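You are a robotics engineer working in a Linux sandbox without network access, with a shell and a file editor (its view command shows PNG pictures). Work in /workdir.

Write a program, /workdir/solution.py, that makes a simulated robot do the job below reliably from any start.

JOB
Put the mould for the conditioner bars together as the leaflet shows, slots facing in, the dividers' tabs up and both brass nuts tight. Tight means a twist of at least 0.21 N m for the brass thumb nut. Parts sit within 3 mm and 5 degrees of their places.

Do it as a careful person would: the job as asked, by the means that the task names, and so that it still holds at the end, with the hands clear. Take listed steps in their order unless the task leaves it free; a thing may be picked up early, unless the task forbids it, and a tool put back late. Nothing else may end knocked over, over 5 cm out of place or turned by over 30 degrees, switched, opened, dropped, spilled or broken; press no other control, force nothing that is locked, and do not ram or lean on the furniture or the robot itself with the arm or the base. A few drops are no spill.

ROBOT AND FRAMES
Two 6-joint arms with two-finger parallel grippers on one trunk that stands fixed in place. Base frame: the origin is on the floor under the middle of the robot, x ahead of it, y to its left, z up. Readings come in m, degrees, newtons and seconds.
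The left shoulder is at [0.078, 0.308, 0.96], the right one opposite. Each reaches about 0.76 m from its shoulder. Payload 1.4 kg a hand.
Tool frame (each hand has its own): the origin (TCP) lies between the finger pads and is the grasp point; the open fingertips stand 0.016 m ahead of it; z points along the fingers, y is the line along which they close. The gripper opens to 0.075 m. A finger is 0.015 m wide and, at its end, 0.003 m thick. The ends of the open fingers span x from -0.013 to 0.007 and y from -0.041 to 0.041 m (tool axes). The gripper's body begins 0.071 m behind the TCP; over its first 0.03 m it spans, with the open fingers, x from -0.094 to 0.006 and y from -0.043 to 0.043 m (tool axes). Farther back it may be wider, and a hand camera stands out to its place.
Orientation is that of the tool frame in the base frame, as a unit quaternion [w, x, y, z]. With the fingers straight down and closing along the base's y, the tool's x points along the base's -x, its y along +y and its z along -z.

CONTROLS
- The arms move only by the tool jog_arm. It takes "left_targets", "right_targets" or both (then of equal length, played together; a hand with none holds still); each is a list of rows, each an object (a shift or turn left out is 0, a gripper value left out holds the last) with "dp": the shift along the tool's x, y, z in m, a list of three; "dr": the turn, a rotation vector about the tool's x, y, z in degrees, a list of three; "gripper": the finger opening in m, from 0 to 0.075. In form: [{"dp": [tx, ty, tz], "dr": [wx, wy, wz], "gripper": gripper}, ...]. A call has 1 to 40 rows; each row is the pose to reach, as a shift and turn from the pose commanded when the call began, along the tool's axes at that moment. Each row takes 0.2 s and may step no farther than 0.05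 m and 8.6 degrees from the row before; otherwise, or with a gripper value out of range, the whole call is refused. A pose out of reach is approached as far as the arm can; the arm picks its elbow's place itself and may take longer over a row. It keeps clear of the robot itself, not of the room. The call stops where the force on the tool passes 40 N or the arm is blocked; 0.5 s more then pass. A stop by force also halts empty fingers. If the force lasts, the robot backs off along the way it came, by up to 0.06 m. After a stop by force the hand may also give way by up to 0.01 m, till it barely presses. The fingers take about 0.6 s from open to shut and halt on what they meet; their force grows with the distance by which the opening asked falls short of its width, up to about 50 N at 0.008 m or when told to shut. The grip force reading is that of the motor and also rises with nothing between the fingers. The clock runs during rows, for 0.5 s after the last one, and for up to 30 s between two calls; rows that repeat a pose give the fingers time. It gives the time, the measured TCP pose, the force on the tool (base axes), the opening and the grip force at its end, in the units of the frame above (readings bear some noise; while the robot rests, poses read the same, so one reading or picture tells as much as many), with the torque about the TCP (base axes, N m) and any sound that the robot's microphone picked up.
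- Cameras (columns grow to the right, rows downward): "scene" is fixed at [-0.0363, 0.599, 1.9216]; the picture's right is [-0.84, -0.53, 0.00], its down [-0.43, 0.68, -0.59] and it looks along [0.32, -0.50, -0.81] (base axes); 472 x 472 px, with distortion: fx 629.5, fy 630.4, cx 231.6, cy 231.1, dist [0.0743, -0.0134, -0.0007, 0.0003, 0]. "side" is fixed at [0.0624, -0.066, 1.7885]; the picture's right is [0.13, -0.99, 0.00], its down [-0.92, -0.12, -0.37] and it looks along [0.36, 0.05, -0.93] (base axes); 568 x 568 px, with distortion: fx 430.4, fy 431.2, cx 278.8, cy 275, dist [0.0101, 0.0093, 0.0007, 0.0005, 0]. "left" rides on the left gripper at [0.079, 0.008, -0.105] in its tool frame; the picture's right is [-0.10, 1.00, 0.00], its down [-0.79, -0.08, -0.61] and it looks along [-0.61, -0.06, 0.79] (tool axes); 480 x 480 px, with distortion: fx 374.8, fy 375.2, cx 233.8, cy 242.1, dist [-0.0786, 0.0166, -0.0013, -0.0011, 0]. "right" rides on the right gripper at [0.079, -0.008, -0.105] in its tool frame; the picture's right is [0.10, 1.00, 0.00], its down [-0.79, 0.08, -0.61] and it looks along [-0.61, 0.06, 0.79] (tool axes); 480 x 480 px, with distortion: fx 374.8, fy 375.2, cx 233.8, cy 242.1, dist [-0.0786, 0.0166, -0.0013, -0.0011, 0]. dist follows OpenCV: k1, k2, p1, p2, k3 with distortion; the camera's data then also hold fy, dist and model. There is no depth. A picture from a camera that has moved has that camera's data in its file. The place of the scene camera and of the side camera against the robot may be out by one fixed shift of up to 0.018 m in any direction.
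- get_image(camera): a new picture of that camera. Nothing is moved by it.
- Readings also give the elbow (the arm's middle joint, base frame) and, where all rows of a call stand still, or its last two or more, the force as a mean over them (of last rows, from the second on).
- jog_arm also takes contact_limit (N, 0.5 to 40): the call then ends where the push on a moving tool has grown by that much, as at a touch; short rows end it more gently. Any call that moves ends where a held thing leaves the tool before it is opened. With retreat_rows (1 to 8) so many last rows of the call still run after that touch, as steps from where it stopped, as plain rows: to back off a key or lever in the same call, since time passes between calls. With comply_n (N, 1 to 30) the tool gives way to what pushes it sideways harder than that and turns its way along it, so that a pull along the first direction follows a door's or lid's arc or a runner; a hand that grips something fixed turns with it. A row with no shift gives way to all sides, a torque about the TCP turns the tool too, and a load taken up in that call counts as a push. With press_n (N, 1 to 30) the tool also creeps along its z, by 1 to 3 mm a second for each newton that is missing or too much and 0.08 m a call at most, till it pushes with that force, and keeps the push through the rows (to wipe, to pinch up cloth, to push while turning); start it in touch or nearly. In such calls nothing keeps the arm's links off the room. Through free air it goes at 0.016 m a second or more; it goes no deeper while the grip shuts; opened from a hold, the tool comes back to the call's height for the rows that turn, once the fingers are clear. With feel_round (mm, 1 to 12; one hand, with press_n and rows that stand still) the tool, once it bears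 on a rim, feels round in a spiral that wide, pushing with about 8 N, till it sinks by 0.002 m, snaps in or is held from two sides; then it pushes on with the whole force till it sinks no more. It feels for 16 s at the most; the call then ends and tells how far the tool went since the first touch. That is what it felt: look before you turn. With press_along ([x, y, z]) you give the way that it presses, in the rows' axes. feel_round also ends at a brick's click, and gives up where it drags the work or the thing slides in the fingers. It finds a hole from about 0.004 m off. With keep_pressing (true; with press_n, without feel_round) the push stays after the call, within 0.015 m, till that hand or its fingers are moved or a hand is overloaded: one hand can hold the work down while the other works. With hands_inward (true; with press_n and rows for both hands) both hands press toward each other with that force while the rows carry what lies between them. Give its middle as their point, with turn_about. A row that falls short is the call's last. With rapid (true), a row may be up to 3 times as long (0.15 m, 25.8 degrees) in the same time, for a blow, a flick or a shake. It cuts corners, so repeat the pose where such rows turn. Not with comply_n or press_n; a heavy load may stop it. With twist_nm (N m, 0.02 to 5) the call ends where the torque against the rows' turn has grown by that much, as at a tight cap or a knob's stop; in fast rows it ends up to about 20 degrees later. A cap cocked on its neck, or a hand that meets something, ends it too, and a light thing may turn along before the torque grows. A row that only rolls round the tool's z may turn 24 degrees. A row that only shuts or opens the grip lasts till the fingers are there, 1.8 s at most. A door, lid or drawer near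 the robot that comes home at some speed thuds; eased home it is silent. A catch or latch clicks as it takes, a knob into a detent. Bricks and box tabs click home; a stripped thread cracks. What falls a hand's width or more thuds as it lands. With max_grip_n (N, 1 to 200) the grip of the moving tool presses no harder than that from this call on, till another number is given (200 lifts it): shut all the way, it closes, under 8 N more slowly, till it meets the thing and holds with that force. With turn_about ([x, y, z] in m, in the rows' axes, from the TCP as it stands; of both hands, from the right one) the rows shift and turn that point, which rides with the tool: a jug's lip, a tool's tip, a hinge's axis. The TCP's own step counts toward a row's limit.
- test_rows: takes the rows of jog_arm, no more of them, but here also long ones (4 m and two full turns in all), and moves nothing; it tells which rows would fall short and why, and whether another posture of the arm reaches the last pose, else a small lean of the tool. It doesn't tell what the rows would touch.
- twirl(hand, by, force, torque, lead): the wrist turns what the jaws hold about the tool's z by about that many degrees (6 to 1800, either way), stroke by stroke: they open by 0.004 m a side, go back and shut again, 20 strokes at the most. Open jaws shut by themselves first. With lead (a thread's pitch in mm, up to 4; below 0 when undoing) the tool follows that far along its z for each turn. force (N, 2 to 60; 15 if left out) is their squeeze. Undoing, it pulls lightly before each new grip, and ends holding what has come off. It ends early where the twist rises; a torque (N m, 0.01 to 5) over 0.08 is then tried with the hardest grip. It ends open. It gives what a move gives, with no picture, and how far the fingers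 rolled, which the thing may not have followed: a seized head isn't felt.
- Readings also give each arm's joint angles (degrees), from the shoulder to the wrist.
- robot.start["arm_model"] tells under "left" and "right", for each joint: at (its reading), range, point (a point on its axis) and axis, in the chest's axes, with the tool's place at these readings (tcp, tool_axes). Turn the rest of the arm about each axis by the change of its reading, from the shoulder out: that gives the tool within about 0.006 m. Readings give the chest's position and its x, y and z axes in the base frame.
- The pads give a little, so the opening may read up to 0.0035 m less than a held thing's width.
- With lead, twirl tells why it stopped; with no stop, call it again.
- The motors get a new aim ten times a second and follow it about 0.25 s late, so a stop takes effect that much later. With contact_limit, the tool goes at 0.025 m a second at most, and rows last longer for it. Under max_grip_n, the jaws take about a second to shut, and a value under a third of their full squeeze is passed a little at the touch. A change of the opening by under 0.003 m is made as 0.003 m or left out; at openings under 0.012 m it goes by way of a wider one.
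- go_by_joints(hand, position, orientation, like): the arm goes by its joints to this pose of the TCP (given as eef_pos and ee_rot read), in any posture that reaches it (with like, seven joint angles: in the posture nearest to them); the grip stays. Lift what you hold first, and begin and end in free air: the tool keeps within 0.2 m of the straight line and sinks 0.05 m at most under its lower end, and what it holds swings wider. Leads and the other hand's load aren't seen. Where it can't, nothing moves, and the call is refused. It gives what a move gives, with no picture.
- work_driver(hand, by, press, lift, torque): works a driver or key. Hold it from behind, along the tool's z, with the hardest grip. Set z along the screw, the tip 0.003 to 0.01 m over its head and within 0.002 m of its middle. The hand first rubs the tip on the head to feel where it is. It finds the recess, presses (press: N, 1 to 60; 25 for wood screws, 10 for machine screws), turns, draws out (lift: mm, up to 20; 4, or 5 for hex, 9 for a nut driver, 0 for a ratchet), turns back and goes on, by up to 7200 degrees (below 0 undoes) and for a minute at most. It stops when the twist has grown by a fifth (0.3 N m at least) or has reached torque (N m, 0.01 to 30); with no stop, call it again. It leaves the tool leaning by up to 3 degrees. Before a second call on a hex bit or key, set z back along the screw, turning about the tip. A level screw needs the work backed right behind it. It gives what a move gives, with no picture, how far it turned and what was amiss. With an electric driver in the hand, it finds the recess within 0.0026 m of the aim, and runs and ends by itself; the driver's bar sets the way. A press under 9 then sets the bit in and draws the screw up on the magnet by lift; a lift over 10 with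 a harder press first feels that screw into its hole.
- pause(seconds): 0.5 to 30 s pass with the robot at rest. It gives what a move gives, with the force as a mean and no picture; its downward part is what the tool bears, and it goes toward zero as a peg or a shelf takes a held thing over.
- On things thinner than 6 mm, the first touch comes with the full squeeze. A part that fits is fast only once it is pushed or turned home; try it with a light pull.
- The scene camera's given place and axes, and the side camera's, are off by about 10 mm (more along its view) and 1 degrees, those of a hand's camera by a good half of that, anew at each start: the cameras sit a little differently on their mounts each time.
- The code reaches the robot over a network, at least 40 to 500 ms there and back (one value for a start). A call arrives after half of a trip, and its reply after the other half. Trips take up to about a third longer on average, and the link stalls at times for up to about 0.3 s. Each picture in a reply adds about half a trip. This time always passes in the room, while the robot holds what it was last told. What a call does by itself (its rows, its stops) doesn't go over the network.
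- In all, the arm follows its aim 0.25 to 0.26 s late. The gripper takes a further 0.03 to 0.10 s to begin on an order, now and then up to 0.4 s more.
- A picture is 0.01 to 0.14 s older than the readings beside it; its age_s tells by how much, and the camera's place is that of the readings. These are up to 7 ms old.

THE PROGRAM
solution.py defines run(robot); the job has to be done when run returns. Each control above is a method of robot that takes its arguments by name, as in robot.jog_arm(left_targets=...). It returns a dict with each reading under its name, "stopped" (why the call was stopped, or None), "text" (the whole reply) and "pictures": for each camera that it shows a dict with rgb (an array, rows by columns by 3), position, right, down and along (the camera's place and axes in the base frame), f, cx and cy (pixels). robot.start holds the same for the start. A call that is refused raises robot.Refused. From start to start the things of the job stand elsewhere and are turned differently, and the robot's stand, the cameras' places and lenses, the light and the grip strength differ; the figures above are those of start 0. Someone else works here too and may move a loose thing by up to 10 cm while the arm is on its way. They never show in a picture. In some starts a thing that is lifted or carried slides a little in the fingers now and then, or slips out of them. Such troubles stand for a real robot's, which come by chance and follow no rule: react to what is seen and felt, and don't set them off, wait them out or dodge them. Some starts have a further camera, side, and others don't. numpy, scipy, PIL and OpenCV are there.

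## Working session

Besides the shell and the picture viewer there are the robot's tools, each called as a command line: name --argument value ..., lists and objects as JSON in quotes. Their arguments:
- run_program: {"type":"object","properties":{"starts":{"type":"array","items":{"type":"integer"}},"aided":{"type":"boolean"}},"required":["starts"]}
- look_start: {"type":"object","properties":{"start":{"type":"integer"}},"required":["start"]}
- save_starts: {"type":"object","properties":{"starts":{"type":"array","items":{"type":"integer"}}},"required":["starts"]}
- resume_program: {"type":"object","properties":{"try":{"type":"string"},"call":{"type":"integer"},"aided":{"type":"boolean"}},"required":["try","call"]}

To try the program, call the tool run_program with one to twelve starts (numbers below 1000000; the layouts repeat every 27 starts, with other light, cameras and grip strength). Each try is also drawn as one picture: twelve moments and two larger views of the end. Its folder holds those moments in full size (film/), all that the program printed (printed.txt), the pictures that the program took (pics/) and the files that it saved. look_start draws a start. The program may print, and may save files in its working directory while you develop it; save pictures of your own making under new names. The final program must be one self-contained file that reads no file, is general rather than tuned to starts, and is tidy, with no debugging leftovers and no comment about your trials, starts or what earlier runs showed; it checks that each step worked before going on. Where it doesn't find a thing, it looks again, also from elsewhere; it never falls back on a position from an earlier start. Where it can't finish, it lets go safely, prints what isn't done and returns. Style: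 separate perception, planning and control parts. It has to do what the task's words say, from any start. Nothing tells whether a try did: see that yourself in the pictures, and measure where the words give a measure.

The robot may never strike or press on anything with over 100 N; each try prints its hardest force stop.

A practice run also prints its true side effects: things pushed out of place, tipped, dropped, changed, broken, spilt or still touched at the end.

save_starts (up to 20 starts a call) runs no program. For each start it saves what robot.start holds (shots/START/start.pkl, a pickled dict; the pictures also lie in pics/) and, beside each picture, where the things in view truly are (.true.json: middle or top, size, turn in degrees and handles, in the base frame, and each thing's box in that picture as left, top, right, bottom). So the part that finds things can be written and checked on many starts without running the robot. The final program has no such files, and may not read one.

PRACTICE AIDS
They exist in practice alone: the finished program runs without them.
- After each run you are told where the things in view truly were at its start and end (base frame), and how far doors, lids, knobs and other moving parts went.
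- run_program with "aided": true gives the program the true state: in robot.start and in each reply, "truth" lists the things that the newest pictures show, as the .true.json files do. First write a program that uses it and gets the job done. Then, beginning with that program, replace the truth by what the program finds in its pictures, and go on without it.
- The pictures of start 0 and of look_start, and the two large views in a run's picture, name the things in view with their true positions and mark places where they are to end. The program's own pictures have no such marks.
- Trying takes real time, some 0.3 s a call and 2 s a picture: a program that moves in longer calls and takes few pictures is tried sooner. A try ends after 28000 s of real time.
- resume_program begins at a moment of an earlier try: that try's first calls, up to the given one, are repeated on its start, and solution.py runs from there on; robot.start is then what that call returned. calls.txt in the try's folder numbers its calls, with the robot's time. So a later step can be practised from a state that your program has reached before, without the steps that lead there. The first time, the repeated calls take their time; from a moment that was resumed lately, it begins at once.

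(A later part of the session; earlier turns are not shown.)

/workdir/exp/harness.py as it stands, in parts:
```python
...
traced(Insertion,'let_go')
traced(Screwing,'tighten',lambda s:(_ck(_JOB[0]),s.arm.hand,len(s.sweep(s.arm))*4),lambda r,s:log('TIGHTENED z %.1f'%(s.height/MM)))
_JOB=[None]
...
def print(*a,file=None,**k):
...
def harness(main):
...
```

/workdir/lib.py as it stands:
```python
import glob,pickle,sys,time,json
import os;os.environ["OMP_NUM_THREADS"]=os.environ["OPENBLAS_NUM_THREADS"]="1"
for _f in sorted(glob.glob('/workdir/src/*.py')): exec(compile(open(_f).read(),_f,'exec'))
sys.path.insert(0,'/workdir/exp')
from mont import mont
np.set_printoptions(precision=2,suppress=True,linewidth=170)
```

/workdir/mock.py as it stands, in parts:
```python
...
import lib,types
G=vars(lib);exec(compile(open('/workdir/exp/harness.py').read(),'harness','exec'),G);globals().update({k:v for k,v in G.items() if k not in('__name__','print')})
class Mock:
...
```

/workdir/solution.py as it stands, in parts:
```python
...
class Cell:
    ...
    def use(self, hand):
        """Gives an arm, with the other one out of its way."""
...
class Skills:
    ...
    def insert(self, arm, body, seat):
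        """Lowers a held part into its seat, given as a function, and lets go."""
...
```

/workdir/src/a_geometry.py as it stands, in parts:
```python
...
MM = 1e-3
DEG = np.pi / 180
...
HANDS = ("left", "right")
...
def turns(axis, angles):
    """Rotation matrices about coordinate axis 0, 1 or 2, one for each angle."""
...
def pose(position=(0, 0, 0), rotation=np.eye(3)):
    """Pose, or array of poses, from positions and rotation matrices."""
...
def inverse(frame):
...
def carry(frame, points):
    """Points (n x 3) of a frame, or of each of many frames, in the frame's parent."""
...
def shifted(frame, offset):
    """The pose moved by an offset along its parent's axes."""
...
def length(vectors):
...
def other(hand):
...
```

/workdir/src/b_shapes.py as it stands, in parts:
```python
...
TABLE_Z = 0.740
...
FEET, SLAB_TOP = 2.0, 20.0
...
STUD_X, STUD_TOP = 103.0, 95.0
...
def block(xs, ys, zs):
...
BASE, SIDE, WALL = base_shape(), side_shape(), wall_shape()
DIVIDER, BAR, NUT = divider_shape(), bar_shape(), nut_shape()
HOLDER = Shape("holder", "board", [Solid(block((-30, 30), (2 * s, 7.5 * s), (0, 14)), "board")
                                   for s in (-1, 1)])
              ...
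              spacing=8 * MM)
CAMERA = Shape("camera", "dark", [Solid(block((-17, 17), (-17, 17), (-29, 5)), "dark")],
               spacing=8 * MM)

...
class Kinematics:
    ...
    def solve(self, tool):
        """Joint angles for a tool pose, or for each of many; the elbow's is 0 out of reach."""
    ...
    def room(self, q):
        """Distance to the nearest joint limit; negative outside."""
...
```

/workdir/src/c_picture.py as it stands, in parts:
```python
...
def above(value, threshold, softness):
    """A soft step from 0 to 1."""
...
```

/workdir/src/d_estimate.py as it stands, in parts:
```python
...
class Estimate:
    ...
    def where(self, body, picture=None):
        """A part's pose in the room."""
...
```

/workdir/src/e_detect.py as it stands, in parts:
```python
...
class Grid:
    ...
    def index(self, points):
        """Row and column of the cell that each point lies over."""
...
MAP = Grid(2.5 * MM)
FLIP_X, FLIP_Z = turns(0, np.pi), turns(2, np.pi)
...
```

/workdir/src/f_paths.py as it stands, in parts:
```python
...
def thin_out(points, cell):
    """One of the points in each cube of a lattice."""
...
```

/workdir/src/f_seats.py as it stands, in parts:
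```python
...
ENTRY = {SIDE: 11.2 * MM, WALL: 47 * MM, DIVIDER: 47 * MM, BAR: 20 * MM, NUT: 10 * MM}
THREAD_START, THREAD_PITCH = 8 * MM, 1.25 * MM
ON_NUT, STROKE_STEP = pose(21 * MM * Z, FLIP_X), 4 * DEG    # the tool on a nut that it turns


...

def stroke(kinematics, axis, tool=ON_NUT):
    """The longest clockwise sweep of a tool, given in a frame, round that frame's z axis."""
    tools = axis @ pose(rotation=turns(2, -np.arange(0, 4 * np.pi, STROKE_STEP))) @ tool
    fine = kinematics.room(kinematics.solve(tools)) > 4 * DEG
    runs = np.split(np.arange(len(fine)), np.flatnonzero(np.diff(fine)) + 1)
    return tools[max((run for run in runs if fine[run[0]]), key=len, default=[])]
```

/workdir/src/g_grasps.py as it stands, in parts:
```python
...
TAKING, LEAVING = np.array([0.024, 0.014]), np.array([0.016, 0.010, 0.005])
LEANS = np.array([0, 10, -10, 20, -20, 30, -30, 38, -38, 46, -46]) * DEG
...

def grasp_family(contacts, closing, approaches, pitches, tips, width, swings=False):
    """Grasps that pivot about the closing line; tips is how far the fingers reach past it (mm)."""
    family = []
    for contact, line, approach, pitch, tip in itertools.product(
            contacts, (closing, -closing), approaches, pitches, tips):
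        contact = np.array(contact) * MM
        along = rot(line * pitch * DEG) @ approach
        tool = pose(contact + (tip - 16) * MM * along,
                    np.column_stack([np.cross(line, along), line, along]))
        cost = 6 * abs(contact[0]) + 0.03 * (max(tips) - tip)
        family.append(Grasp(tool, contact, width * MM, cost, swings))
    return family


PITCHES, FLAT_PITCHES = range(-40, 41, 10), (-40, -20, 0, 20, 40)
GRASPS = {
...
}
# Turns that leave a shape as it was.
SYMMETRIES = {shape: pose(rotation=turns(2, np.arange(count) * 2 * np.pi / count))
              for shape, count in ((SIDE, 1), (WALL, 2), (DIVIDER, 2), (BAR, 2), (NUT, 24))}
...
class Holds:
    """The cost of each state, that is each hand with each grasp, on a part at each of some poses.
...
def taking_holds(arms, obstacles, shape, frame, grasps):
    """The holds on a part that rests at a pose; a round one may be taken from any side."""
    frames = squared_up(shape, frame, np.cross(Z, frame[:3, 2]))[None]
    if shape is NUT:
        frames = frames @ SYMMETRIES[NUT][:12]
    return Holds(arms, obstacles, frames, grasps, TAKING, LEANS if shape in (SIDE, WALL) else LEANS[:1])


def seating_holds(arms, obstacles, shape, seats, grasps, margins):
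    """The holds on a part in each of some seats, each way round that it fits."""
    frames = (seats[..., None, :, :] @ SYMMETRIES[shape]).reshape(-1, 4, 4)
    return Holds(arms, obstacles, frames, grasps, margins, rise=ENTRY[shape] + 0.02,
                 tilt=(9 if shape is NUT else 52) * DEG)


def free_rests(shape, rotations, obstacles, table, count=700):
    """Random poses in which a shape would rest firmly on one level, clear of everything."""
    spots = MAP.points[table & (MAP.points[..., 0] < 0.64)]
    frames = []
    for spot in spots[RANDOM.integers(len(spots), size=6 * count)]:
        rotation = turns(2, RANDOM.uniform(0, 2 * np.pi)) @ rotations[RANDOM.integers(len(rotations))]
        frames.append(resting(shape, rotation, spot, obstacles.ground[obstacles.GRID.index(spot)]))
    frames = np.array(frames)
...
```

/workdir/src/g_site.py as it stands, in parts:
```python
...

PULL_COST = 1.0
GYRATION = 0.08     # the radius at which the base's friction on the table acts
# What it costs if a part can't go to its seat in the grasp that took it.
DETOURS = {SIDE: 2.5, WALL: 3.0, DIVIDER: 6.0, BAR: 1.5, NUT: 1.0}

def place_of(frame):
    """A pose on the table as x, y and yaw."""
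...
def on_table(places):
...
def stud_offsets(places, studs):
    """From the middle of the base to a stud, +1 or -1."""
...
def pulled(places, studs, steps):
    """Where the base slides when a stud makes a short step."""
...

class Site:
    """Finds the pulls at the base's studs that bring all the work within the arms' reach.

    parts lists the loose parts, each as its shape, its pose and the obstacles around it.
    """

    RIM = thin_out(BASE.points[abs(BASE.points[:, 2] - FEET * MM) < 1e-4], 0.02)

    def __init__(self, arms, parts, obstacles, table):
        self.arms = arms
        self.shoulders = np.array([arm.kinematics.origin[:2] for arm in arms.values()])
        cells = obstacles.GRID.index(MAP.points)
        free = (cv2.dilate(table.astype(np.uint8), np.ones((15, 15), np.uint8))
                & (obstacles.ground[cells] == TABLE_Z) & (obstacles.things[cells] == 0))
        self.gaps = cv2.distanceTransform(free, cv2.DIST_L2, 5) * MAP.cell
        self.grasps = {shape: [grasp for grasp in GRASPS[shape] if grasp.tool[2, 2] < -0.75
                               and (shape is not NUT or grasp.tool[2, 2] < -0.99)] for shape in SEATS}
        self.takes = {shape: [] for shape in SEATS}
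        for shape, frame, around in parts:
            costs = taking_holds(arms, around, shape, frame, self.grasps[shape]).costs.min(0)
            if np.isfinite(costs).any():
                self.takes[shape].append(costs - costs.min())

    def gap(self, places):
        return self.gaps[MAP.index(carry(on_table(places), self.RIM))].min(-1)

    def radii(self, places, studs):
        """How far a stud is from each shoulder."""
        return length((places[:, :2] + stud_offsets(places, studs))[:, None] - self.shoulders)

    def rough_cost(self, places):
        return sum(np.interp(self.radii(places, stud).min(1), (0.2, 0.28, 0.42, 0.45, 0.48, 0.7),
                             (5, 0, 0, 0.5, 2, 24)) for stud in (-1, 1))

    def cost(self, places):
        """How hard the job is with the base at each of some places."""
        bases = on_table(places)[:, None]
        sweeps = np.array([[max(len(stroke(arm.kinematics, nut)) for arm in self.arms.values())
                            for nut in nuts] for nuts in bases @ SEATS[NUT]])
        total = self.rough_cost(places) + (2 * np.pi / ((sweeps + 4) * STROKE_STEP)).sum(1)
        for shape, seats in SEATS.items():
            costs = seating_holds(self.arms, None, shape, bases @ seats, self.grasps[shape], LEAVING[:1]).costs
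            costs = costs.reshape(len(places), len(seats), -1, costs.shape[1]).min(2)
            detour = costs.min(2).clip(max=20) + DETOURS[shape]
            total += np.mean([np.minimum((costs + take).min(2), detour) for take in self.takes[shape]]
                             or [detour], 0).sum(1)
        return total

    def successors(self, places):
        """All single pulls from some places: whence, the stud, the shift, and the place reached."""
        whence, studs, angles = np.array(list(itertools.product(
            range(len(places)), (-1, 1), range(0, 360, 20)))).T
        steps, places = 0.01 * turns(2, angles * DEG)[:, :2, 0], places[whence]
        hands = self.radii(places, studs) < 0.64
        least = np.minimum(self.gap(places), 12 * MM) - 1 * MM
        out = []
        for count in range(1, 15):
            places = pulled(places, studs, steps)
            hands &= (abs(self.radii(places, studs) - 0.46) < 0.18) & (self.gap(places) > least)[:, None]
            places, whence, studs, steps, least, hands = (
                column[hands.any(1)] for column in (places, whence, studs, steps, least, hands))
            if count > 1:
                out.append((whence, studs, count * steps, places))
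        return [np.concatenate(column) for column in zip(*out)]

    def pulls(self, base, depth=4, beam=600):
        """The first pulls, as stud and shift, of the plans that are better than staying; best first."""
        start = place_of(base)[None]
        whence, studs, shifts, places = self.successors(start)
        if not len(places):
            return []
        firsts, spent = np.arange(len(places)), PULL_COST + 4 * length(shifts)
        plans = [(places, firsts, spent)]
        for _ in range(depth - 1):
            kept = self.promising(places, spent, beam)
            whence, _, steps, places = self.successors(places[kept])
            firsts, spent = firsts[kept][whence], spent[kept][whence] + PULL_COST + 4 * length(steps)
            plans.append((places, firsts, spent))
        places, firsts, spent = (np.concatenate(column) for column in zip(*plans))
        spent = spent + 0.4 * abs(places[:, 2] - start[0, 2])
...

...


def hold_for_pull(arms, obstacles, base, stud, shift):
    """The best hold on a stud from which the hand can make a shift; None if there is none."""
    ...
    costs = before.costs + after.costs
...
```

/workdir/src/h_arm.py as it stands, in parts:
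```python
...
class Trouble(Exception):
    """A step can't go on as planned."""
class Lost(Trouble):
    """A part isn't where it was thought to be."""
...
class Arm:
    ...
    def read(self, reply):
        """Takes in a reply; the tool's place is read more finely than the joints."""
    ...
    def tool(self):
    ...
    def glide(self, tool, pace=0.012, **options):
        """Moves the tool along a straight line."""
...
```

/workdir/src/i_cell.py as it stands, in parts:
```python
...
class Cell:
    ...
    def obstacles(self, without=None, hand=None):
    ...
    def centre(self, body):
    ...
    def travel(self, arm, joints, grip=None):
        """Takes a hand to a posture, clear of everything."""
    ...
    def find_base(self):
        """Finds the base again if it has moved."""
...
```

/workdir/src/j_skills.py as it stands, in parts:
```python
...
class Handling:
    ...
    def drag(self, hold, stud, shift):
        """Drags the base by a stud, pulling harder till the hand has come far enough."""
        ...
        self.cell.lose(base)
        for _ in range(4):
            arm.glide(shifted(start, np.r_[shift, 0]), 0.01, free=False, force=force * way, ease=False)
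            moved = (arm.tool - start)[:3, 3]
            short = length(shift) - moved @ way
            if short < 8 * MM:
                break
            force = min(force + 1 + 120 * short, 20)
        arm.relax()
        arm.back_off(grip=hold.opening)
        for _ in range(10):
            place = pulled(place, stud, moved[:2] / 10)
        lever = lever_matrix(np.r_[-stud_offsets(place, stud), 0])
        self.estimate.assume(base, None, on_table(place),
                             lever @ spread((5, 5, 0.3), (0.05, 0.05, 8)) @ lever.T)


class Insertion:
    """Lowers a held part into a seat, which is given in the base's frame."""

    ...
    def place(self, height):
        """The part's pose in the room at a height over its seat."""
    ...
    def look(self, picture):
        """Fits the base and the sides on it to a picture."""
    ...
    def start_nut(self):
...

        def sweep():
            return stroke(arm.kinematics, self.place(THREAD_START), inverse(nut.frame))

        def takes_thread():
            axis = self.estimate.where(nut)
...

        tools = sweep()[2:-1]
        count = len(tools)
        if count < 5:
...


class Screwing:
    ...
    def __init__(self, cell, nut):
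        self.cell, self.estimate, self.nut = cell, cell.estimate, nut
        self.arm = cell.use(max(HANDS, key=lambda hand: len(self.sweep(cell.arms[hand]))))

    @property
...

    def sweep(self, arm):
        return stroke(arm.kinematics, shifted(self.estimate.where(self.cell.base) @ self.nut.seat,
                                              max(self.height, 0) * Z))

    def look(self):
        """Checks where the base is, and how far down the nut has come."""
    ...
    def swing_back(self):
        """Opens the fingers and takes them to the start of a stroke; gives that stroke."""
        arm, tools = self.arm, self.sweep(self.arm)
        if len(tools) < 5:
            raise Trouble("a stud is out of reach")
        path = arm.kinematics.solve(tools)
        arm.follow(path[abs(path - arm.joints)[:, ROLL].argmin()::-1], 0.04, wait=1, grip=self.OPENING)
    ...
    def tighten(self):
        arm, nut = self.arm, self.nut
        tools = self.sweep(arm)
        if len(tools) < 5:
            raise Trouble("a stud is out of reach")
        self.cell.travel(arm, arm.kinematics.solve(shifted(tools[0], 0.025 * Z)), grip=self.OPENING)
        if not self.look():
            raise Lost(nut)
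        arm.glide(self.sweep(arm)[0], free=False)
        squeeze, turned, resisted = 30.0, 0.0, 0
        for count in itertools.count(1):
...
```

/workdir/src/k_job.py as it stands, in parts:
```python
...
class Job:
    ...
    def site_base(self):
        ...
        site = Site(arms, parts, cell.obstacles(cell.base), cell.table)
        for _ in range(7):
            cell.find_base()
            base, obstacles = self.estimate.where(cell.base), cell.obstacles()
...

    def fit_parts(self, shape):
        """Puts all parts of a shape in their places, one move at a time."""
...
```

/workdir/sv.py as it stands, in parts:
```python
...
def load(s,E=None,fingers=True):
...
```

```bash
cd /workdir && python3 - <<'EOF'
import re
def sub(path, old, new, count=1):
    s=open(path).read()
    assert old in s, (path, old)
    open(path,'w').write(s.replace(old,new,count))
sub('src/b_shapes.py','block((-17, 17), (-17, 17), (-29, 5)), "dark")],\n               spacing=8 * MM)','block((-13, 13), (-13, 13), (-25, 3)), "dark")],\n               spacing=6 * MM)')
sub('src/f_seats.py','''ON_NUT, STROKE_STEP = pose(21 * MM * Z, FLIP_X), 4 * DEG    # the tool on a nut that it turns
''','''STROKE_STEP = 4 * DEG
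# The tool on a nut that it turns; pitched by the first angle, it has its wrist on the stud's axis.
ON_NUT = [pose(14 * MM * Z, FLIP_X @ turns(1, pitch * DEG)) @ pose(-7 * MM * Z) for pitch in (-14, -20, -7, 0)]
''')
sub('src/f_seats.py','''def stroke(kinematics, axis, tool=ON_NUT):
    """The longest clockwise sweep of a tool, given in a frame, round that frame's z axis."""
    tools = axis @ pose(rotation=turns(2, -np.arange(0, 4 * np.pi, STROKE_STEP))) @ tool
    fine = kinematics.room(kinematics.solve(tools)) > 4 * DEG
''','''def stroke(kinematics, axis, tool, rise=0.0):
    """The longest clockwise sweep of a tool, given in a frame, round that frame's z axis.

    The tool must be able to rise so far from anywhere on it.
    """
    tools = axis @ pose(rotation=turns(2, -np.arange(0, 4 * np.pi, STROKE_STEP))) @ tool
    fine = kinematics.room(kinematics.solve(np.array([tools, shifted(tools, rise * Z)]))).min(0) > 4 * DEG
''')
g='src/g_grasps.py'
sub(g,'''def grasp_family(contacts, closing, approaches, pitches, tips, width, swings=False):''','''def grasp_family(contacts, lines, approaches, pitches, tips, width, swings=False):''')
sub(g,'''    for contact, line, approach, pitch, tip in itertools.product(
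            contacts, (closing, -closing), approaches, pitches, tips):''','''    for contact, line, approach, pitch, tip in itertools.product(contacts, lines, approaches, pitches, tips):''')
s=open(g).read()
a=s.index('PITCHES, FLAT_PITCHES =');b=s.index('# Turns that leave a shape')
s=s[:a]+'''PITCHES, FINE_PITCHES, FLAT_PITCHES = range(-40, 41, 10), range(-45, 46, 5), (-40, -20, 0, 20, 40)
XS, YS, ZS = (X, -X), (Y, -Y), (Z, -Z)
GRASPS = {
    BASE: grasp_family([(0, 0, 48)], YS, [-Z], PITCHES, [10], 8),   # on a stud, from its foot
    SIDE: (grasp_family([(x, 0, 42) for x in (-36, -12, 12, 36)], YS, [-Z], PITCHES, [13], 14, True)
           + grasp_family([(x, 0, 27.5) for x in (-30, 0, 30)], ZS, YS, FLAT_PITCHES, [2], 55)),
    WALL: (grasp_family([(x, 0, 38) for x in (-14, 0, 14)], YS, [-Z], FINE_PITCHES, [11], 10, True)
           + grasp_family([(0, 0, 18)], XS, YS, FLAT_PITCHES, [3, 0], 67)),
    DIVIDER: (grasp_family([(0, 0, 58)], YS, [-Z], FINE_PITCHES, [12], 3)
              + grasp_family([(0, 0, 22)], XS, YS, FLAT_PITCHES, [0.5, -2, -5], 67)),
    BAR: (grasp_family([(0, 0, 5)], YS, [-Z], FINE_PITCHES, [4], 34)
          + grasp_family([(-22, 0, 5), (22, 0, 5)], YS, ZS, FLAT_PITCHES, [3.5, 0], 34)
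          + grasp_family([(-22, 0, 5), (22, 0, 5)], ZS, YS, FLAT_PITCHES, [8], 10)),
    NUT: (grasp_family([(0, 0, 14)], [Y], [-Z], np.arange(-180, 180, 7.5), [9, 5], 27.3)
          + grasp_family([(0, 0, 11), (0, 0, 17)], [Y], [-Z], np.arange(-180, 180, 7.5), [3], 27.3)),
}
'''+s[b:]
s=s.replace("cost = 6 * abs(contact[0]) + 0.03 * (max(tips) - tip)","cost = 6 * abs(contact[0]) + 0.04 * max(9 - tip, 0)")
s=s.replace('''        frames = frames @ SYMMETRIES[NUT][:12]
    return Holds(arms, obstacles, frames, grasps, TAKING, LEANS if shape in (SIDE, WALL) else LEANS[:1])
''','''        frames = frames @ SYMMETRIES[NUT]
    return Holds(arms, obstacles, frames, grasps, TAKING, LEANS if shape in (SIDE, WALL) else LEANS[:1],
                 rise=HOLDER.high[2] * (shape is DIVIDER))
''')
s=s.replace('''    """The holds on a part in each of some seats, each way round that it fits."""
    frames = (seats[..., None, :, :] @ SYMMETRIES[shape]).reshape(-1, 4, 4)
    return Holds(arms, obstacles, frames, grasps, margins, rise=ENTRY[shape] + 0.02,
                 tilt=(9 if shape is NUT else 52) * DEG)
''','''    """The holds on a part in each of some seats, each way round that it fits.

    A hold on a nut must also let the hand turn it far enough to start it.
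    """
    frames = (seats[..., None, :, :] @ SYMMETRIES[shape]).reshape(-1, 4, 4)
    holds = Holds(arms, obstacles, frames, grasps, margins, rise=ENTRY[shape] + 0.02,
                  tilt=(33 if shape is NUT else 52) * DEG)
    if shape is NUT:
        count = len(SYMMETRIES[NUT])
        shares = np.isfinite(holds.costs).reshape(-1, count, len(holds.states)).mean(1).repeat(count, 0)
        holds.costs += np.where(shares > 0.3, 3 * (0.65 - shares).clip(0), np.inf)
    return holds
''')
open(g,'w').write(s)
EOF
cat > t32.py <<'EOF'
from dev import *
import json,glob
for s in range(27):
    T=json.load(open(f'shots/{s}/pics/000_scene.true.json'));T=T['things'] if isinstance(T,dict) else T
    b=[t for t in T if t['name']=='mould base']
    if not b: print(s,'no base');continue
    b=b[0];c=np.array(b['centre'][:2]);y=b['yaw']*DEG;d=.103*np.array([np.cos(y),np.sin(y)])
    print(s,(c/MM).round(),round(b['yaw']),[[round(length(c+k*d-(.06,yy))*1000) for yy in(.3,-.3)] for k in(-1,1)])
EOF
python3 t32.py
```

```text
0 [ 460. -151.] -167 [[658, 529], [561, 325]]
1 [ 462. -118.] 32 [[568, 339], [610, 544]]
2 [ 548. -140.] -4 [[579, 420], [741, 610]]
3 [ 598. -169.] -102 [[670, 606], [769, 517]]
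4 [618. -85.] 167 [[775, 686], [583, 516]]
5 [462. -54.] -158 [[589, 573], [498, 370]]
6 [ 556. -164.] -93 [[618, 555], [750, 492]]
7 [ 611. -108.] -154 [[739, 686], [645, 481]]
8 [562. -72.] 23 [[579, 448], [683, 654]]
9 [ 554. -221.] 167 [[806, 597], [635, 407]]
10 [610. -68.] 134 [[763, 641], [562, 568]]
11 [520. -77.] 141 [[698, 563], [492, 477]]
12 [438. -19.] 33 [[475, 368], [534, 574]]
13 [457. -65.] 26 [[511, 359], [585, 564]]
14 [ 518. -226.] -179 [[768, 566], [636, 362]]
15 [577. -79.] 91 [[708, 532], [584, 609]]
16 [521. -27.] -175 [[647, 630], [491, 445]]
17 [ 508. -166.] -154 [[685, 569], [623, 366]]
18 [555. -12.] 161 [[686, 645], [485, 511]]
19 [ 524. -166.] 144 [[759, 552], [556, 428]]
20 [465. -21.] 83 [[577, 430], [471, 565]]
21 [ 510. -174.] 80 [[720, 433], [598, 520]]
22 [567. -87.] 151 [[740, 619], [536, 493]]
23 [506.  15.] -178 [[617, 635], [448, 463]]
24 [ 470. -183.] 38 [[638, 333], [646, 523]]
25 [610.  -8.] -27 [[527, 570], [733, 687]]
26 [ 444. -205.] 0 [[578, 297], [702, 496]]
```

```bash
cd /workdir && python3 - <<'EOF'
def sub(path, old, new, count=1):
    s=open(path).read()
    assert old in s, (path, old)
    open(path,'w').write(s.replace(old,new,count))
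p='src/g_site.py'
s=open(p).read()
a=s.index('class Site:');b=s.index('def hold_for_pull')
s=s[:a]+'''class Site:
    """Finds the pulls at the base's studs that bring all the work within the arms' reach.

    parts lists the loose parts, each as its shape, its pose and the obstacles around it.
    """

    RIM = thin_out(BASE.points[abs(BASE.points[:, 2] - FEET * MM) < 1e-4], 0.02)
    RADII = np.arange(0.15, 0.8, 0.01)

    def __init__(self, arms, parts, obstacles, table):
        self.arms = arms
        self.shoulders = np.array([arm.kinematics.origin[:2] for arm in arms.values()])
        cells = obstacles.GRID.index(MAP.points)
        free = (cv2.dilate(table.astype(np.uint8), np.ones((15, 15), np.uint8))
                & (obstacles.ground[cells] == TABLE_Z) & (obstacles.things[cells] == 0))
        self.gaps = cv2.distanceTransform(free, cv2.DIST_L2, 5) * MAP.cell
        self.turning = [self.turning_costs(arm.kinematics) for arm in arms.values()]
        self.grasps = {shape: [grasp for grasp in GRASPS[shape] if grasp.tool[2, 2] < -0.75
                               and abs(grasp.contact[0]) < 13 * MM] for shape in DETOURS}
        self.takes, self.centres = {shape: [] for shape in DETOURS}, np.zeros((0, 3))
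        for shape, frame, around in parts:
            self.centres = np.vstack([self.centres, carry(frame, shape.centre[None])])
            if shape in DETOURS:
                costs = taking_holds(arms, around, shape, frame, self.grasps[shape]).costs.min(0)
                self.takes[shape] += [costs - costs.min()] if np.isfinite(costs).any() else []

    def turning_costs(self, kinematics):
        """How hard it is to screw a nut on a stud, for each distance from a shoulder."""
        foot = np.r_[kinematics.origin[:2], TABLE_Z + SEATS[NUT][0, 2, 3] + THREAD_START]
        sweeps = np.array([max(len(stroke(kinematics, pose(foot + radius * X), tool, 0.01)) for tool in ON_NUT)
                           for radius in self.RADII + 0.01]) * STROKE_STEP
        return 5 * np.pi / (sweeps + 1) + 60 * (self.RADII - 0.5).clip(0)

    def gap(self, places):
        return self.gaps[MAP.index(carry(on_table(places), self.RIM))].min(-1)

    def radii(self, places, studs):
        """How far a stud is from each shoulder."""
        return length((places[:, :2] + stud_offsets(places, studs))[:, None] - self.shoulders)

    def rough_cost(self, places):
        return sum(np.min([np.interp(radii, self.RADII, costs)
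                           for radii, costs in zip(self.radii(places, stud).T, self.turning)], 0)
                   for stud in (-1, 1))

    def cost(self, places):
        """How hard the job is with the base at each of some places."""
        bases = on_table(places)[:, None]
        gaps = length((abs(carry(inverse(bases[:, 0]), self.centres)) - BASE.high)[..., :2].clip(0))
        total = self.rough_cost(places) + 5 * ((1 - gaps / 0.07).clip(0) ** 2).sum(1)
        for shape, grasps in self.grasps.items():
            costs = seating_holds(self.arms, None, shape, bases @ SEATS[shape], grasps, LEAVING[:1]).costs
            costs = costs.reshape(len(places), len(SEATS[shape]), -1, costs.shape[1]).min(2)
            detour = costs.min(2).clip(max=20) + DETOURS[shape]
            total += np.mean([np.minimum((costs + take).min(2), detour) for take in self.takes[shape]]
                             or [detour], 0).sum(1)
        return total

    def successors(self, places):
        """All single pulls from some places: whence, the stud, the cost, and the place reached."""
        whence, studs, angles = np.array(list(itertools.product(
            range(len(places)), (-1, 1), range(0, 360, 20)))).T
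        steps, places = 0.01 * turns(2, angles * DEG)[:, :2, 0], places[whence]
        hands = self.radii(places, studs) < 0.64
        least = np.minimum(self.gap(places), 12 * MM) - 1 * MM
        out = []
        for count in range(1, 17):
            places = pulled(places, studs, steps)
            hands &= (abs(self.radii(places, studs) - 0.46) < 0.18) & (self.gap(places) > least)[:, None]
            places, whence, studs, steps, least, hands = (
                column[hands.any(1)] for column in (places, whence, studs, steps, least, hands))
            if count > 1:
                out.append((whence, studs, np.full(len(studs), PULL_COST + 0.04 * count), places))
        return [np.concatenate(column) for column in zip(*out)]

    def plans(self, base, depth=4, beam=600):
        """Plans that are better than staying, best first; each lists studs with where they go."""
        start = place_of(base)
        places, spent, parents, studs = start[None], np.zeros(1), np.zeros(1, int), np.zeros(1)
        front = np.arange(1)
        for _ in range(depth):
            whence, pulled_studs, costs, reached = self.successors(places[front])
            whence, fresh = front[whence], len(places) + np.arange(len(whence))
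            places, spent = np.vstack([places, reached]), np.r_[spent, spent[whence] + costs]
            parents, studs = np.r_[parents, whence], np.r_[studs, pulled_studs]
            front = fresh[self.promising(places[fresh], spent[fresh], beam)]
            if not len(front):
                break
        spent += abs(places[:, 2] - start[2])
        ends = self.promising(places, spent, 400)
        gains = self.cost(start[None]) - self.cost(places[ends]) - spent[ends]
        for end in ends[np.argsort(-gains)[:np.count_nonzero(gains > 0.01)]]:
            plan = []
            while end:
                plan.insert(0, (studs[end], places[end, :2] + stud_offsets(places[end], studs[end])))
                end = parents[end]
            yield plan

    def promising(self, places, spent, count):
        """Picks places that are cheap to reach, look good and differ from each other."""
        order = np.argsort(spent + self.rough_cost(places))
        cells = np.floor(places[order] / (0.015, 0.015, 8 * DEG))
        return order[np.sort(np.unique(cells, axis=0, return_index=True)[1])[:count]]


def hold_for_pull(arms, obstacles, base, stud, goal):
    """The best hold on a stud from which the hand can take it to a goal; None if there is none."""
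    frames = base @ pose(stud * STUD_X * MM * X, turns(2, np.arange(0, 180, 10) * DEG))
    before, after = (Holds(arms, around, shifted(frames, offset), GRASPS[BASE], TAKING[:1])
                     for around, offset in ((obstacles, 0 * Z), (None, np.r_[goal - frames[0, :2, 3], 0])))
    costs = before.costs + after.costs
    if np.isinf(costs.min()):
        return None
    return before.hold(*np.unravel_index(costs.argmin(), costs.shape))
'''
s=s.replace("PULL_COST = 1.0","PULL_COST = 1.5").replace(", BAR: 1.5, NUT: 1.0}",", BAR: 1.5}")
open(p,'w').write(s)

p='src/k_job.py'
s=open(p).read()
a=s.index("        for _ in range(7):\n            cell.find_base()");b=s.index("    def fit_parts")
s=s[:a]+'''        for _ in range(4):
            cell.find_base()
            plans = itertools.islice(site.plans(self.estimate.where(cell.base)), 30)
            if not any(map(self.pull_base, plans)):
                break

    def pull_base(self, plan):
        """Makes a plan's pulls as far as they can be made; tells whether there was one."""
        cell = self.cell
        for count, (stud, goal) in enumerate(plan):
            cell.find_base()
            hold = hold_for_pull(self.estimate.arms, cell.obstacles(), self.estimate.where(cell.base), stud, goal)
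            if hold is None:
                return count > 0
            self.handling.drag(hold, stud, goal - hold.frame[:2, 3])
        return True

'''+s[b:]
open(p,'w').write(s)

j='src/j_skills.py'
sub(j,'''        def sweep():
            return stroke(arm.kinematics, self.place(THREAD_START), inverse(nut.frame))

''','')
sub(j,"        tools = sweep()[2:-1]\n","        tools = stroke(arm.kinematics, self.place(THREAD_START), inverse(nut.frame), 0.025)[2:-1]\n")
sub(j,'''        self.arm = cell.use(max(HANDS, key=lambda hand: len(self.sweep(cell.arms[hand]))))
''','''        hand, self.tool = max(itertools.product(HANDS, ON_NUT),
                              key=lambda way: min(len(self.sweep(*way)) * STROKE_STEP, 210 * DEG))
        self.arm = cell.use(hand)
''')
sub(j,'''    def sweep(self, arm):
        return stroke(arm.kinematics, shifted(self.estimate.where(self.cell.base) @ self.nut.seat,
                                              max(self.height, 0) * Z))
''','''    def sweep(self, hand, tool):
        axis = shifted(self.estimate.where(self.cell.base) @ self.nut.seat, max(self.height, 0) * Z)
        return stroke(self.cell.arms[hand].kinematics, axis, tool)

    def stroke(self):
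        tools = self.sweep(self.arm.hand, self.tool)
        if len(tools) < 5:
            raise Trouble("a stud is out of reach")
        return tools
''')
sub(j,'''        arm, tools = self.arm, self.sweep(self.arm)
        if len(tools) < 5:
            raise Trouble("a stud is out of reach")
''','''        arm, tools = self.arm, self.stroke()
''')
sub(j,'''        tools = self.sweep(arm)
        if len(tools) < 5:
            raise Trouble("a stud is out of reach")
        self.cell.travel(arm, arm.kinematics.solve(shifted(tools[0], 0.025 * Z)), grip=self.OPENING)
        if not self.look():
            raise Lost(nut)
        arm.glide(self.sweep(arm)[0], free=False)
''','''        above = arm.kinematics.solve(shifted(self.stroke(), 0.025 * Z))
        entry = arm.kinematics.room(above).clip(max=5 * DEG).argmax()
        self.cell.travel(arm, above[entry], grip=self.OPENING)
        if not self.look():
            raise Lost(nut)
        arm.glide(self.stroke()[:entry + 1][-1], free=False)
''')
sub('exp/harness.py',"len(s.sweep(s.arm))*4)","len(s.sweep(s.arm.hand,s.tool))*4,round(np.arccos(-s.tool[2,2])/DEG))")
EOF
rm v/job*.pkl; (time python3 mock.py 3 5 8 10 12 13 > v/m1.txt 2>&1) 2>v/t1.txt & python3 mock.py 14 17 18 20 25 26 > v/m2.txt 2>&1; wait; cat v/m1.txt v/m2.txt v/t1.txt
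```

```text
Giving up: mock search.
Not done: 1 x nut not in place.
3 sim 631 cpu 43 {'DRAG': 2, 'PICK': 13, 'PUT_DOWN': 1, 'HAND_OVER': 0, 'TROUBLE': 1, 'MOCK': 0}
The mould is assembled.
5 sim 924 cpu 52 {'DRAG': 3, 'PICK': 15, 'PUT_DOWN': 2, 'HAND_OVER': 0, 'TROUBLE': 0, 'MOCK': 1}
The mould is assembled.
8 sim 973 cpu 52 {'DRAG': 3, 'PICK': 15, 'PUT_DOWN': 2, 'HAND_OVER': 0, 'TROUBLE': 0, 'MOCK': 0}
The mould is assembled.
10 sim 933 cpu 52 {'DRAG': 3, 'PICK': 15, 'PUT_DOWN': 2, 'HAND_OVER': 0, 'TROUBLE': 0, 'MOCK': 1}
The mould is assembled.
12 sim 842 cpu 35 {'DRAG': 1, 'PICK': 13, 'PUT_DOWN': 0, 'HAND_OVER': 0, 'TROUBLE': 0, 'MOCK': 1}
Giving up: mock search.
Not done: 1 x side not in place, 2 x end wall not in place, 5 x divider not in place, 2 x clamp bar not in place, 2 x nut not in place.
13 sim 74 cpu 22 {'DRAG': 1, 'PICK': 1, 'PUT_DOWN': 0, 'HAND_OVER': 0, 'TROUBLE': 1, 'MOCK': 0}
The mould is assembled.
14 sim 951 cpu 84 {'DRAG': 3, 'PICK': 14, 'PUT_DOWN': 1, 'HAND_OVER': 2, 'TROUBLE': 0, 'MOCK': 2}
Giving up: mock search.
Not done: 1 x nut not in place.
17 sim 655 cpu 35 {'DRAG': 2, 'PICK': 14, 'PUT_DOWN': 2, 'HAND_OVER': 0, 'TROUBLE': 1, 'MOCK': 1}
The mould is assembled.
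18 sim 1022 cpu 81 {'DRAG': 3, 'PICK': 18, 'PUT_DOWN': 5, 'HAND_OVER': 0, 'TROUBLE': 0, 'MOCK': 1}
The mould is assembled.
20 sim 817 cpu 27 {'DRAG': 0, 'PICK': 13, 'PUT_DOWN': 0, 'HAND_OVER': 0, 'TROUBLE': 0, 'MOCK': 1}
The mould is assembled.
25 sim 975 cpu 37 {'DRAG': 4, 'PICK': 14, 'PUT_DOWN': 1, 'HAND_OVER': 0, 'TROUBLE': 0, 'MOCK': 1}
Giving up: mock search.
Not done: 1 x divider not in place, 2 x clamp bar not in place, 2 x nut not in place.
26 sim 238 cpu 22 {'DRAG': 1, 'PICK': 8, 'PUT_DOWN': 0, 'HAND_OVER': 0, 'TROUBLE': 0, 'MOCK': 0}

real	7m1.318s
user	6m55.532s
sys	0m1.434s
```

```bash
cd /workdir && for s in 3 17 18 14; do echo == $s; grep -E "^\[[0-9]+\] (DRAG|PICK t=[0-9]+ (nut|side)|PUT_DOWN|HAND_OVER|TROUBLE|MOCK|TIGHTEN |SITED|PUSH_HOME t=[0-9]+ nut)|STOCK nut" v/mock/$s.txt | cut -c1-170 | head -40; done; python3 top.py 3 5 8 10 12 13 14 17 18 20 25 26
```

```text
== 3
[0]   STOCK nut [555. 259. 758.] yaw -0 tilt 0  
[0]   STOCK nut [739. 220. 749.] yaw -1 tilt 180  
[0] DRAG t=0 right c[ 0.  0. 48.] tilt 40 lean 0 open 32 at [619. -69. 740.] stud 1 by [-160.    0.] from [ 598. -170.   78.]
[7] DRAGGED [ 526. -148.  131.]
[10] DRAG t=31 right c[ 0.  0. 48.] tilt 30 lean 0 open 32 at [ 593. -226.  740.] stud -1 by [-71.  -0.] from [ 526. -148.  131.]
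[16] DRAGGED [ 487. -129.  110.]
[19] SITED [ 487. -129.  110.]
[19] PICK t=59 side left c[12.  0. 42.] tilt 41 lean -10 open 43 at [598. 172. 749.]
[32] PICK t=90 side left c[-12.   0.  42.] tilt 30 lean 30 open 53 at [663. 176. 748.]
[37] PUT_DOWN t=106 left c[-12.   0.  42.] tilt 0 lean 0 open 38 at [528. 215. 748.]
[42] PICK t=119 side left c[-12.   0.  42.] tilt 30 lean 0 open 38 at [528. 215. 748.]
[146] PICK t=370 nut left c[ 0.  0. 14.] tilt 30 lean 0 open 51 at [555. 259. 748.]
[150] PUSH_HOME t=380 nut left c[ 0.  0. 14.] tilt 30 lean 0 open 43 at [452. -32. 825.] seat [103.   0.]
[159] TIGHTEN t=408 ('', 'right', 224, 14)
[191] TROUBLE in take the nut can't be taken where it is
[192]   STOCK nut [452. -32. 835.] yaw 24 tilt 0 seated 
== 17
[0]   STOCK nut [660.  58. 752.] yaw -5 tilt 54  
[0]   STOCK nut [691. 159. 750.] yaw -4 tilt 179  
[0] DRAG t=0 right c[ 0.  0. 48.] tilt 30 lean 0 open 32 at [ 599. -121.  739.] stud 1 by [-61.  51.] from [ 507. -167.   27.]
[7] DRAGGED [ 476. -152.   53.]
[10] DRAG t=28 right c[ 0.  0. 48.] tilt 20 lean 0 open 32 at [537. -69. 740.] stud 1 by [-122.   44.] from [ 476. -152.   53.]
[16] DRAGGED [ 428. -127.   97.]
[19] SITED [ 428. -127.   97.]
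[19] PICK t=56 side left c[-12.   0.  42.] tilt 20 lean 0 open 38 at [535. 247. 750.]
[31] PICK t=88 side left c[12.  0. 42.] tilt 43 lean -20 open 48 at [611. 156. 749.]
[133] MOCK HIT hand/end wall -3.4
[134] PICK t=339 nut left c[ 0.  0. 14.] tilt 44 lean 0 open 51 at [652.  58. 747.]
[138] PUT_DOWN t=348 left c[ 0.  0. 14.] tilt 7 lean 0 open 51 at [380. 205. 762.]
[143] PICK t=361 nut left c[ 0.  0. 14.] tilt 38 lean 0 open 51 at [380. 205. 762.]
[147] PUT_DOWN t=371 left c[ 0.  0. 14.] tilt 52 lean 0 open 51 at [372.  95. 748.]
[152] PICK t=383 nut right c[ 0.  0. 14.] tilt 8 lean 0 open 51 at [373.  95. 748.]
[157] PUSH_HOME t=401 nut right c[ 0.  0. 14.] tilt 8 lean 0 open 43 at [ 442. -229.  825.] seat [-103.    0.]
[166] TIGHTEN t=428 ('', 'right', 224, 14)
[199] TROUBLE in take the nut can't be taken where it is
[200]   STOCK nut [ 442. -229.  835.] yaw 121 tilt 0 seated 
== 18
[0]   STOCK nut [503. 173. 757.] yaw -1 tilt 1  
[0]   STOCK nut [434. 125. 752.] yaw 3 tilt 90  
[0] DRAG t=0 left c[ 0.  0. 48.] tilt 20 lean 0 open 32 at [457.  22. 740.] stud 1 by [-28. -10.] from [555. -10. 162.]
[7] DRAGGED [529. -10. 168.]
[12] DRAG t=36 right c[ 0.  0. 48.] tilt 40 lean 0 open 32 at [630. -31. 740.] stud -1 by [-12. -69.] from [529. -10. 168.]
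[18] DRAGGED [534. -40. 145.]
[21] DRAG t=63 right c[ 0.  0. 48.] tilt 40 lean 0 open 32 at [ 618. -100.  740.] stud -1 by [-132.  -48.] from [534. -40. 145.]
[27] DRAGGED [470. -46.  99.]
[30] SITED [470. -46.  99.]
[30] PICK t=92 side left c[-12.   0.  42.] tilt 28 lean 20 open 48 at [591. 280. 750.]
[42] PICK t=127 side left c[12.  0. 42.] tilt 47 lean -38 open 56 at [666. 373. 750.]
[139] PUT_DOWN t=362 left c[0. 0. 5.] tilt 10 lean 0 open 58 at [432. 232. 757.]
[148] PUT_DOWN t=379 left c[0. 0. 5.] tilt 10 lean 0 open 58 at [462. 215. 757.]
[163] MOCK HIT hand/end wall -3.7
[164] PICK t=422 nut left c[ 0.  0. 14.] tilt 8 lean 0 open 51 at [503. 173. 747.]
[169] PUSH_HOME t=437 nut left c[ 0.  0. 14.] tilt 7 lean 0 open 43 at [455.  56. 825.] seat [103.   0.]
[178] TIGHTEN t=462 ('', 'left', 224, 14)
[210] PICK t=683 nut left c[ 0.  0. 14.] tilt 22 lean 0 open 51 at [435. 135. 752.]
[214] PUT_DOWN t=692 left c[ 0.  0. 14.] tilt 22 lean 0 open 51 at [411. 325. 762.]
[219] PICK t=704 nut left c[ 0.  0. 14.] tilt 38 lean 0 open 51 at [411. 325. 762.]
[223] PUT_DOWN t=713 left c[ 0.  0. 14.] tilt 52 lean 0 open 51 at [465. 238. 748.]
[228] PICK t=727 nut right c[ 0.  0. 14.] tilt 52 lean 0 open 51 at [465. 237. 748.]
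[233] PUT_DOWN t=744 right c[ 0.  0. 14.] tilt 52 lean 0 open 51 at [ 418. -425.  748.]
[238] PICK t=759 nut right c[ 0.  0. 14.] tilt 8 lean 0 open 51 at [ 417. -425.  748.]
[242] PUSH_HOME t=768 nut right c[ 0.  0. 14.] tilt 8 lean 0 open 43 at [ 486. -148.  825.] seat [-103.    0.]
[251] TIGHTEN t=796 ('', 'right', 224, 14)
[284]   STOCK nut [455.  56. 835.] yaw 76 tilt 0 seated 
[284]   STOCK nut [ 486. -148.  835.] yaw 124 tilt 0 seated 
== 14
[0]   STOCK nut [558. -17. 757.] yaw 1 tilt 1  
[0]   STOCK nut [507.  44. 758.] yaw -1 tilt 0  
[0] DRAG t=0 right c[ 0.  0. 48.] tilt 40 lean 0 open 32 at [ 621. -225.  739.] stud 1 by [ 9. 49.] from [ 518. -226.    1.]
[7] DRAGGED [ 532. -206.   17.]
[10] DRAG t=27 right c[ 0.  0. 48.] tilt 10 lean 0 open 32 at [ 433. -236.  740.] stud -1 by [ 25. -44.] from [ 532. -206.   17.]
[16] DRAGGED [ 543. -222.   34.]
[19] DRAG t=53 right c[ 0.  0. 48.] tilt 30 lean 0 open 32 at [ 628. -164.  740.] stud 1 by [-103.   38.] from [ 543. -222.   34.]
[25] DRAGGED [ 489. -223.   70.]
[28] SITED [ 489. -223.   70.]
[28] PICK t=81 side left c[-30.   0.  28.] tilt 1 lean 0 open 75 at [367. 132. 758.]
[34] HAND_OVER t=98 left c[-30.   0.  28.] tilt 52 lean 0 open 75 at [329. -36. 865.] -> right c[36.  0. 42.] tilt 40 lean 0 open 38 at [329. -36. 865.]
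[47] PICK t=137 side left c[12.  0. 42.] tilt 47 lean -46 open 60 at [672.  89. 749.]
[52] MOCK HIT load/ground -3.1
[53] PUT_DOWN t=157 left c[12.  0. 42.] tilt 10 lean 0 open 38 at [522. 137. 748.]
[58] PICK t=171 side left c[-36.   0.  42.] tilt 40 lean 0 open 38 at [523. 137. 748.]
[62] HAND_OVER t=179 left c[-36.   0.  42.] tilt 39 lean 0 open 38 at [394. -27. 837.] -> right c[36.  0. 42.] tilt 43 lean 0 open 38 at [394. -27. 837.]
[167] MOCK HIT hand/end wall -3.9
[168] PICK t=440 nut right c[ 0.  0. 14.] tilt 30 lean 0 open 51 at [507.  44. 748.]
[173] PUSH_HOME t=457 nut right c[ 0.  0. 14.] tilt 30 lean 0 open 43 at [ 453. -319.  825.] seat [-103.    0.]
[182] TIGHTEN t=483 ('', 'right', 228, 14)
[214] PICK t=710 nut right c[ 0.  0. 14.] tilt 29 lean 0 open 51 at [558. -17. 747.]
[218] PUSH_HOME t=722 nut right c[ 0.  0. 14.] tilt 30 lean 0 open 43 at [ 525. -126.  825.] seat [103.   0.]
[226] TIGHTEN t=745 ('', 'right', 188, 14)
[259]   STOCK nut [ 525. -126.  835.] yaw 93 tilt 0 seated 
[259]   STOCK nut [ 453. -319.  835.] yaw 93 tilt 0 seated 
```

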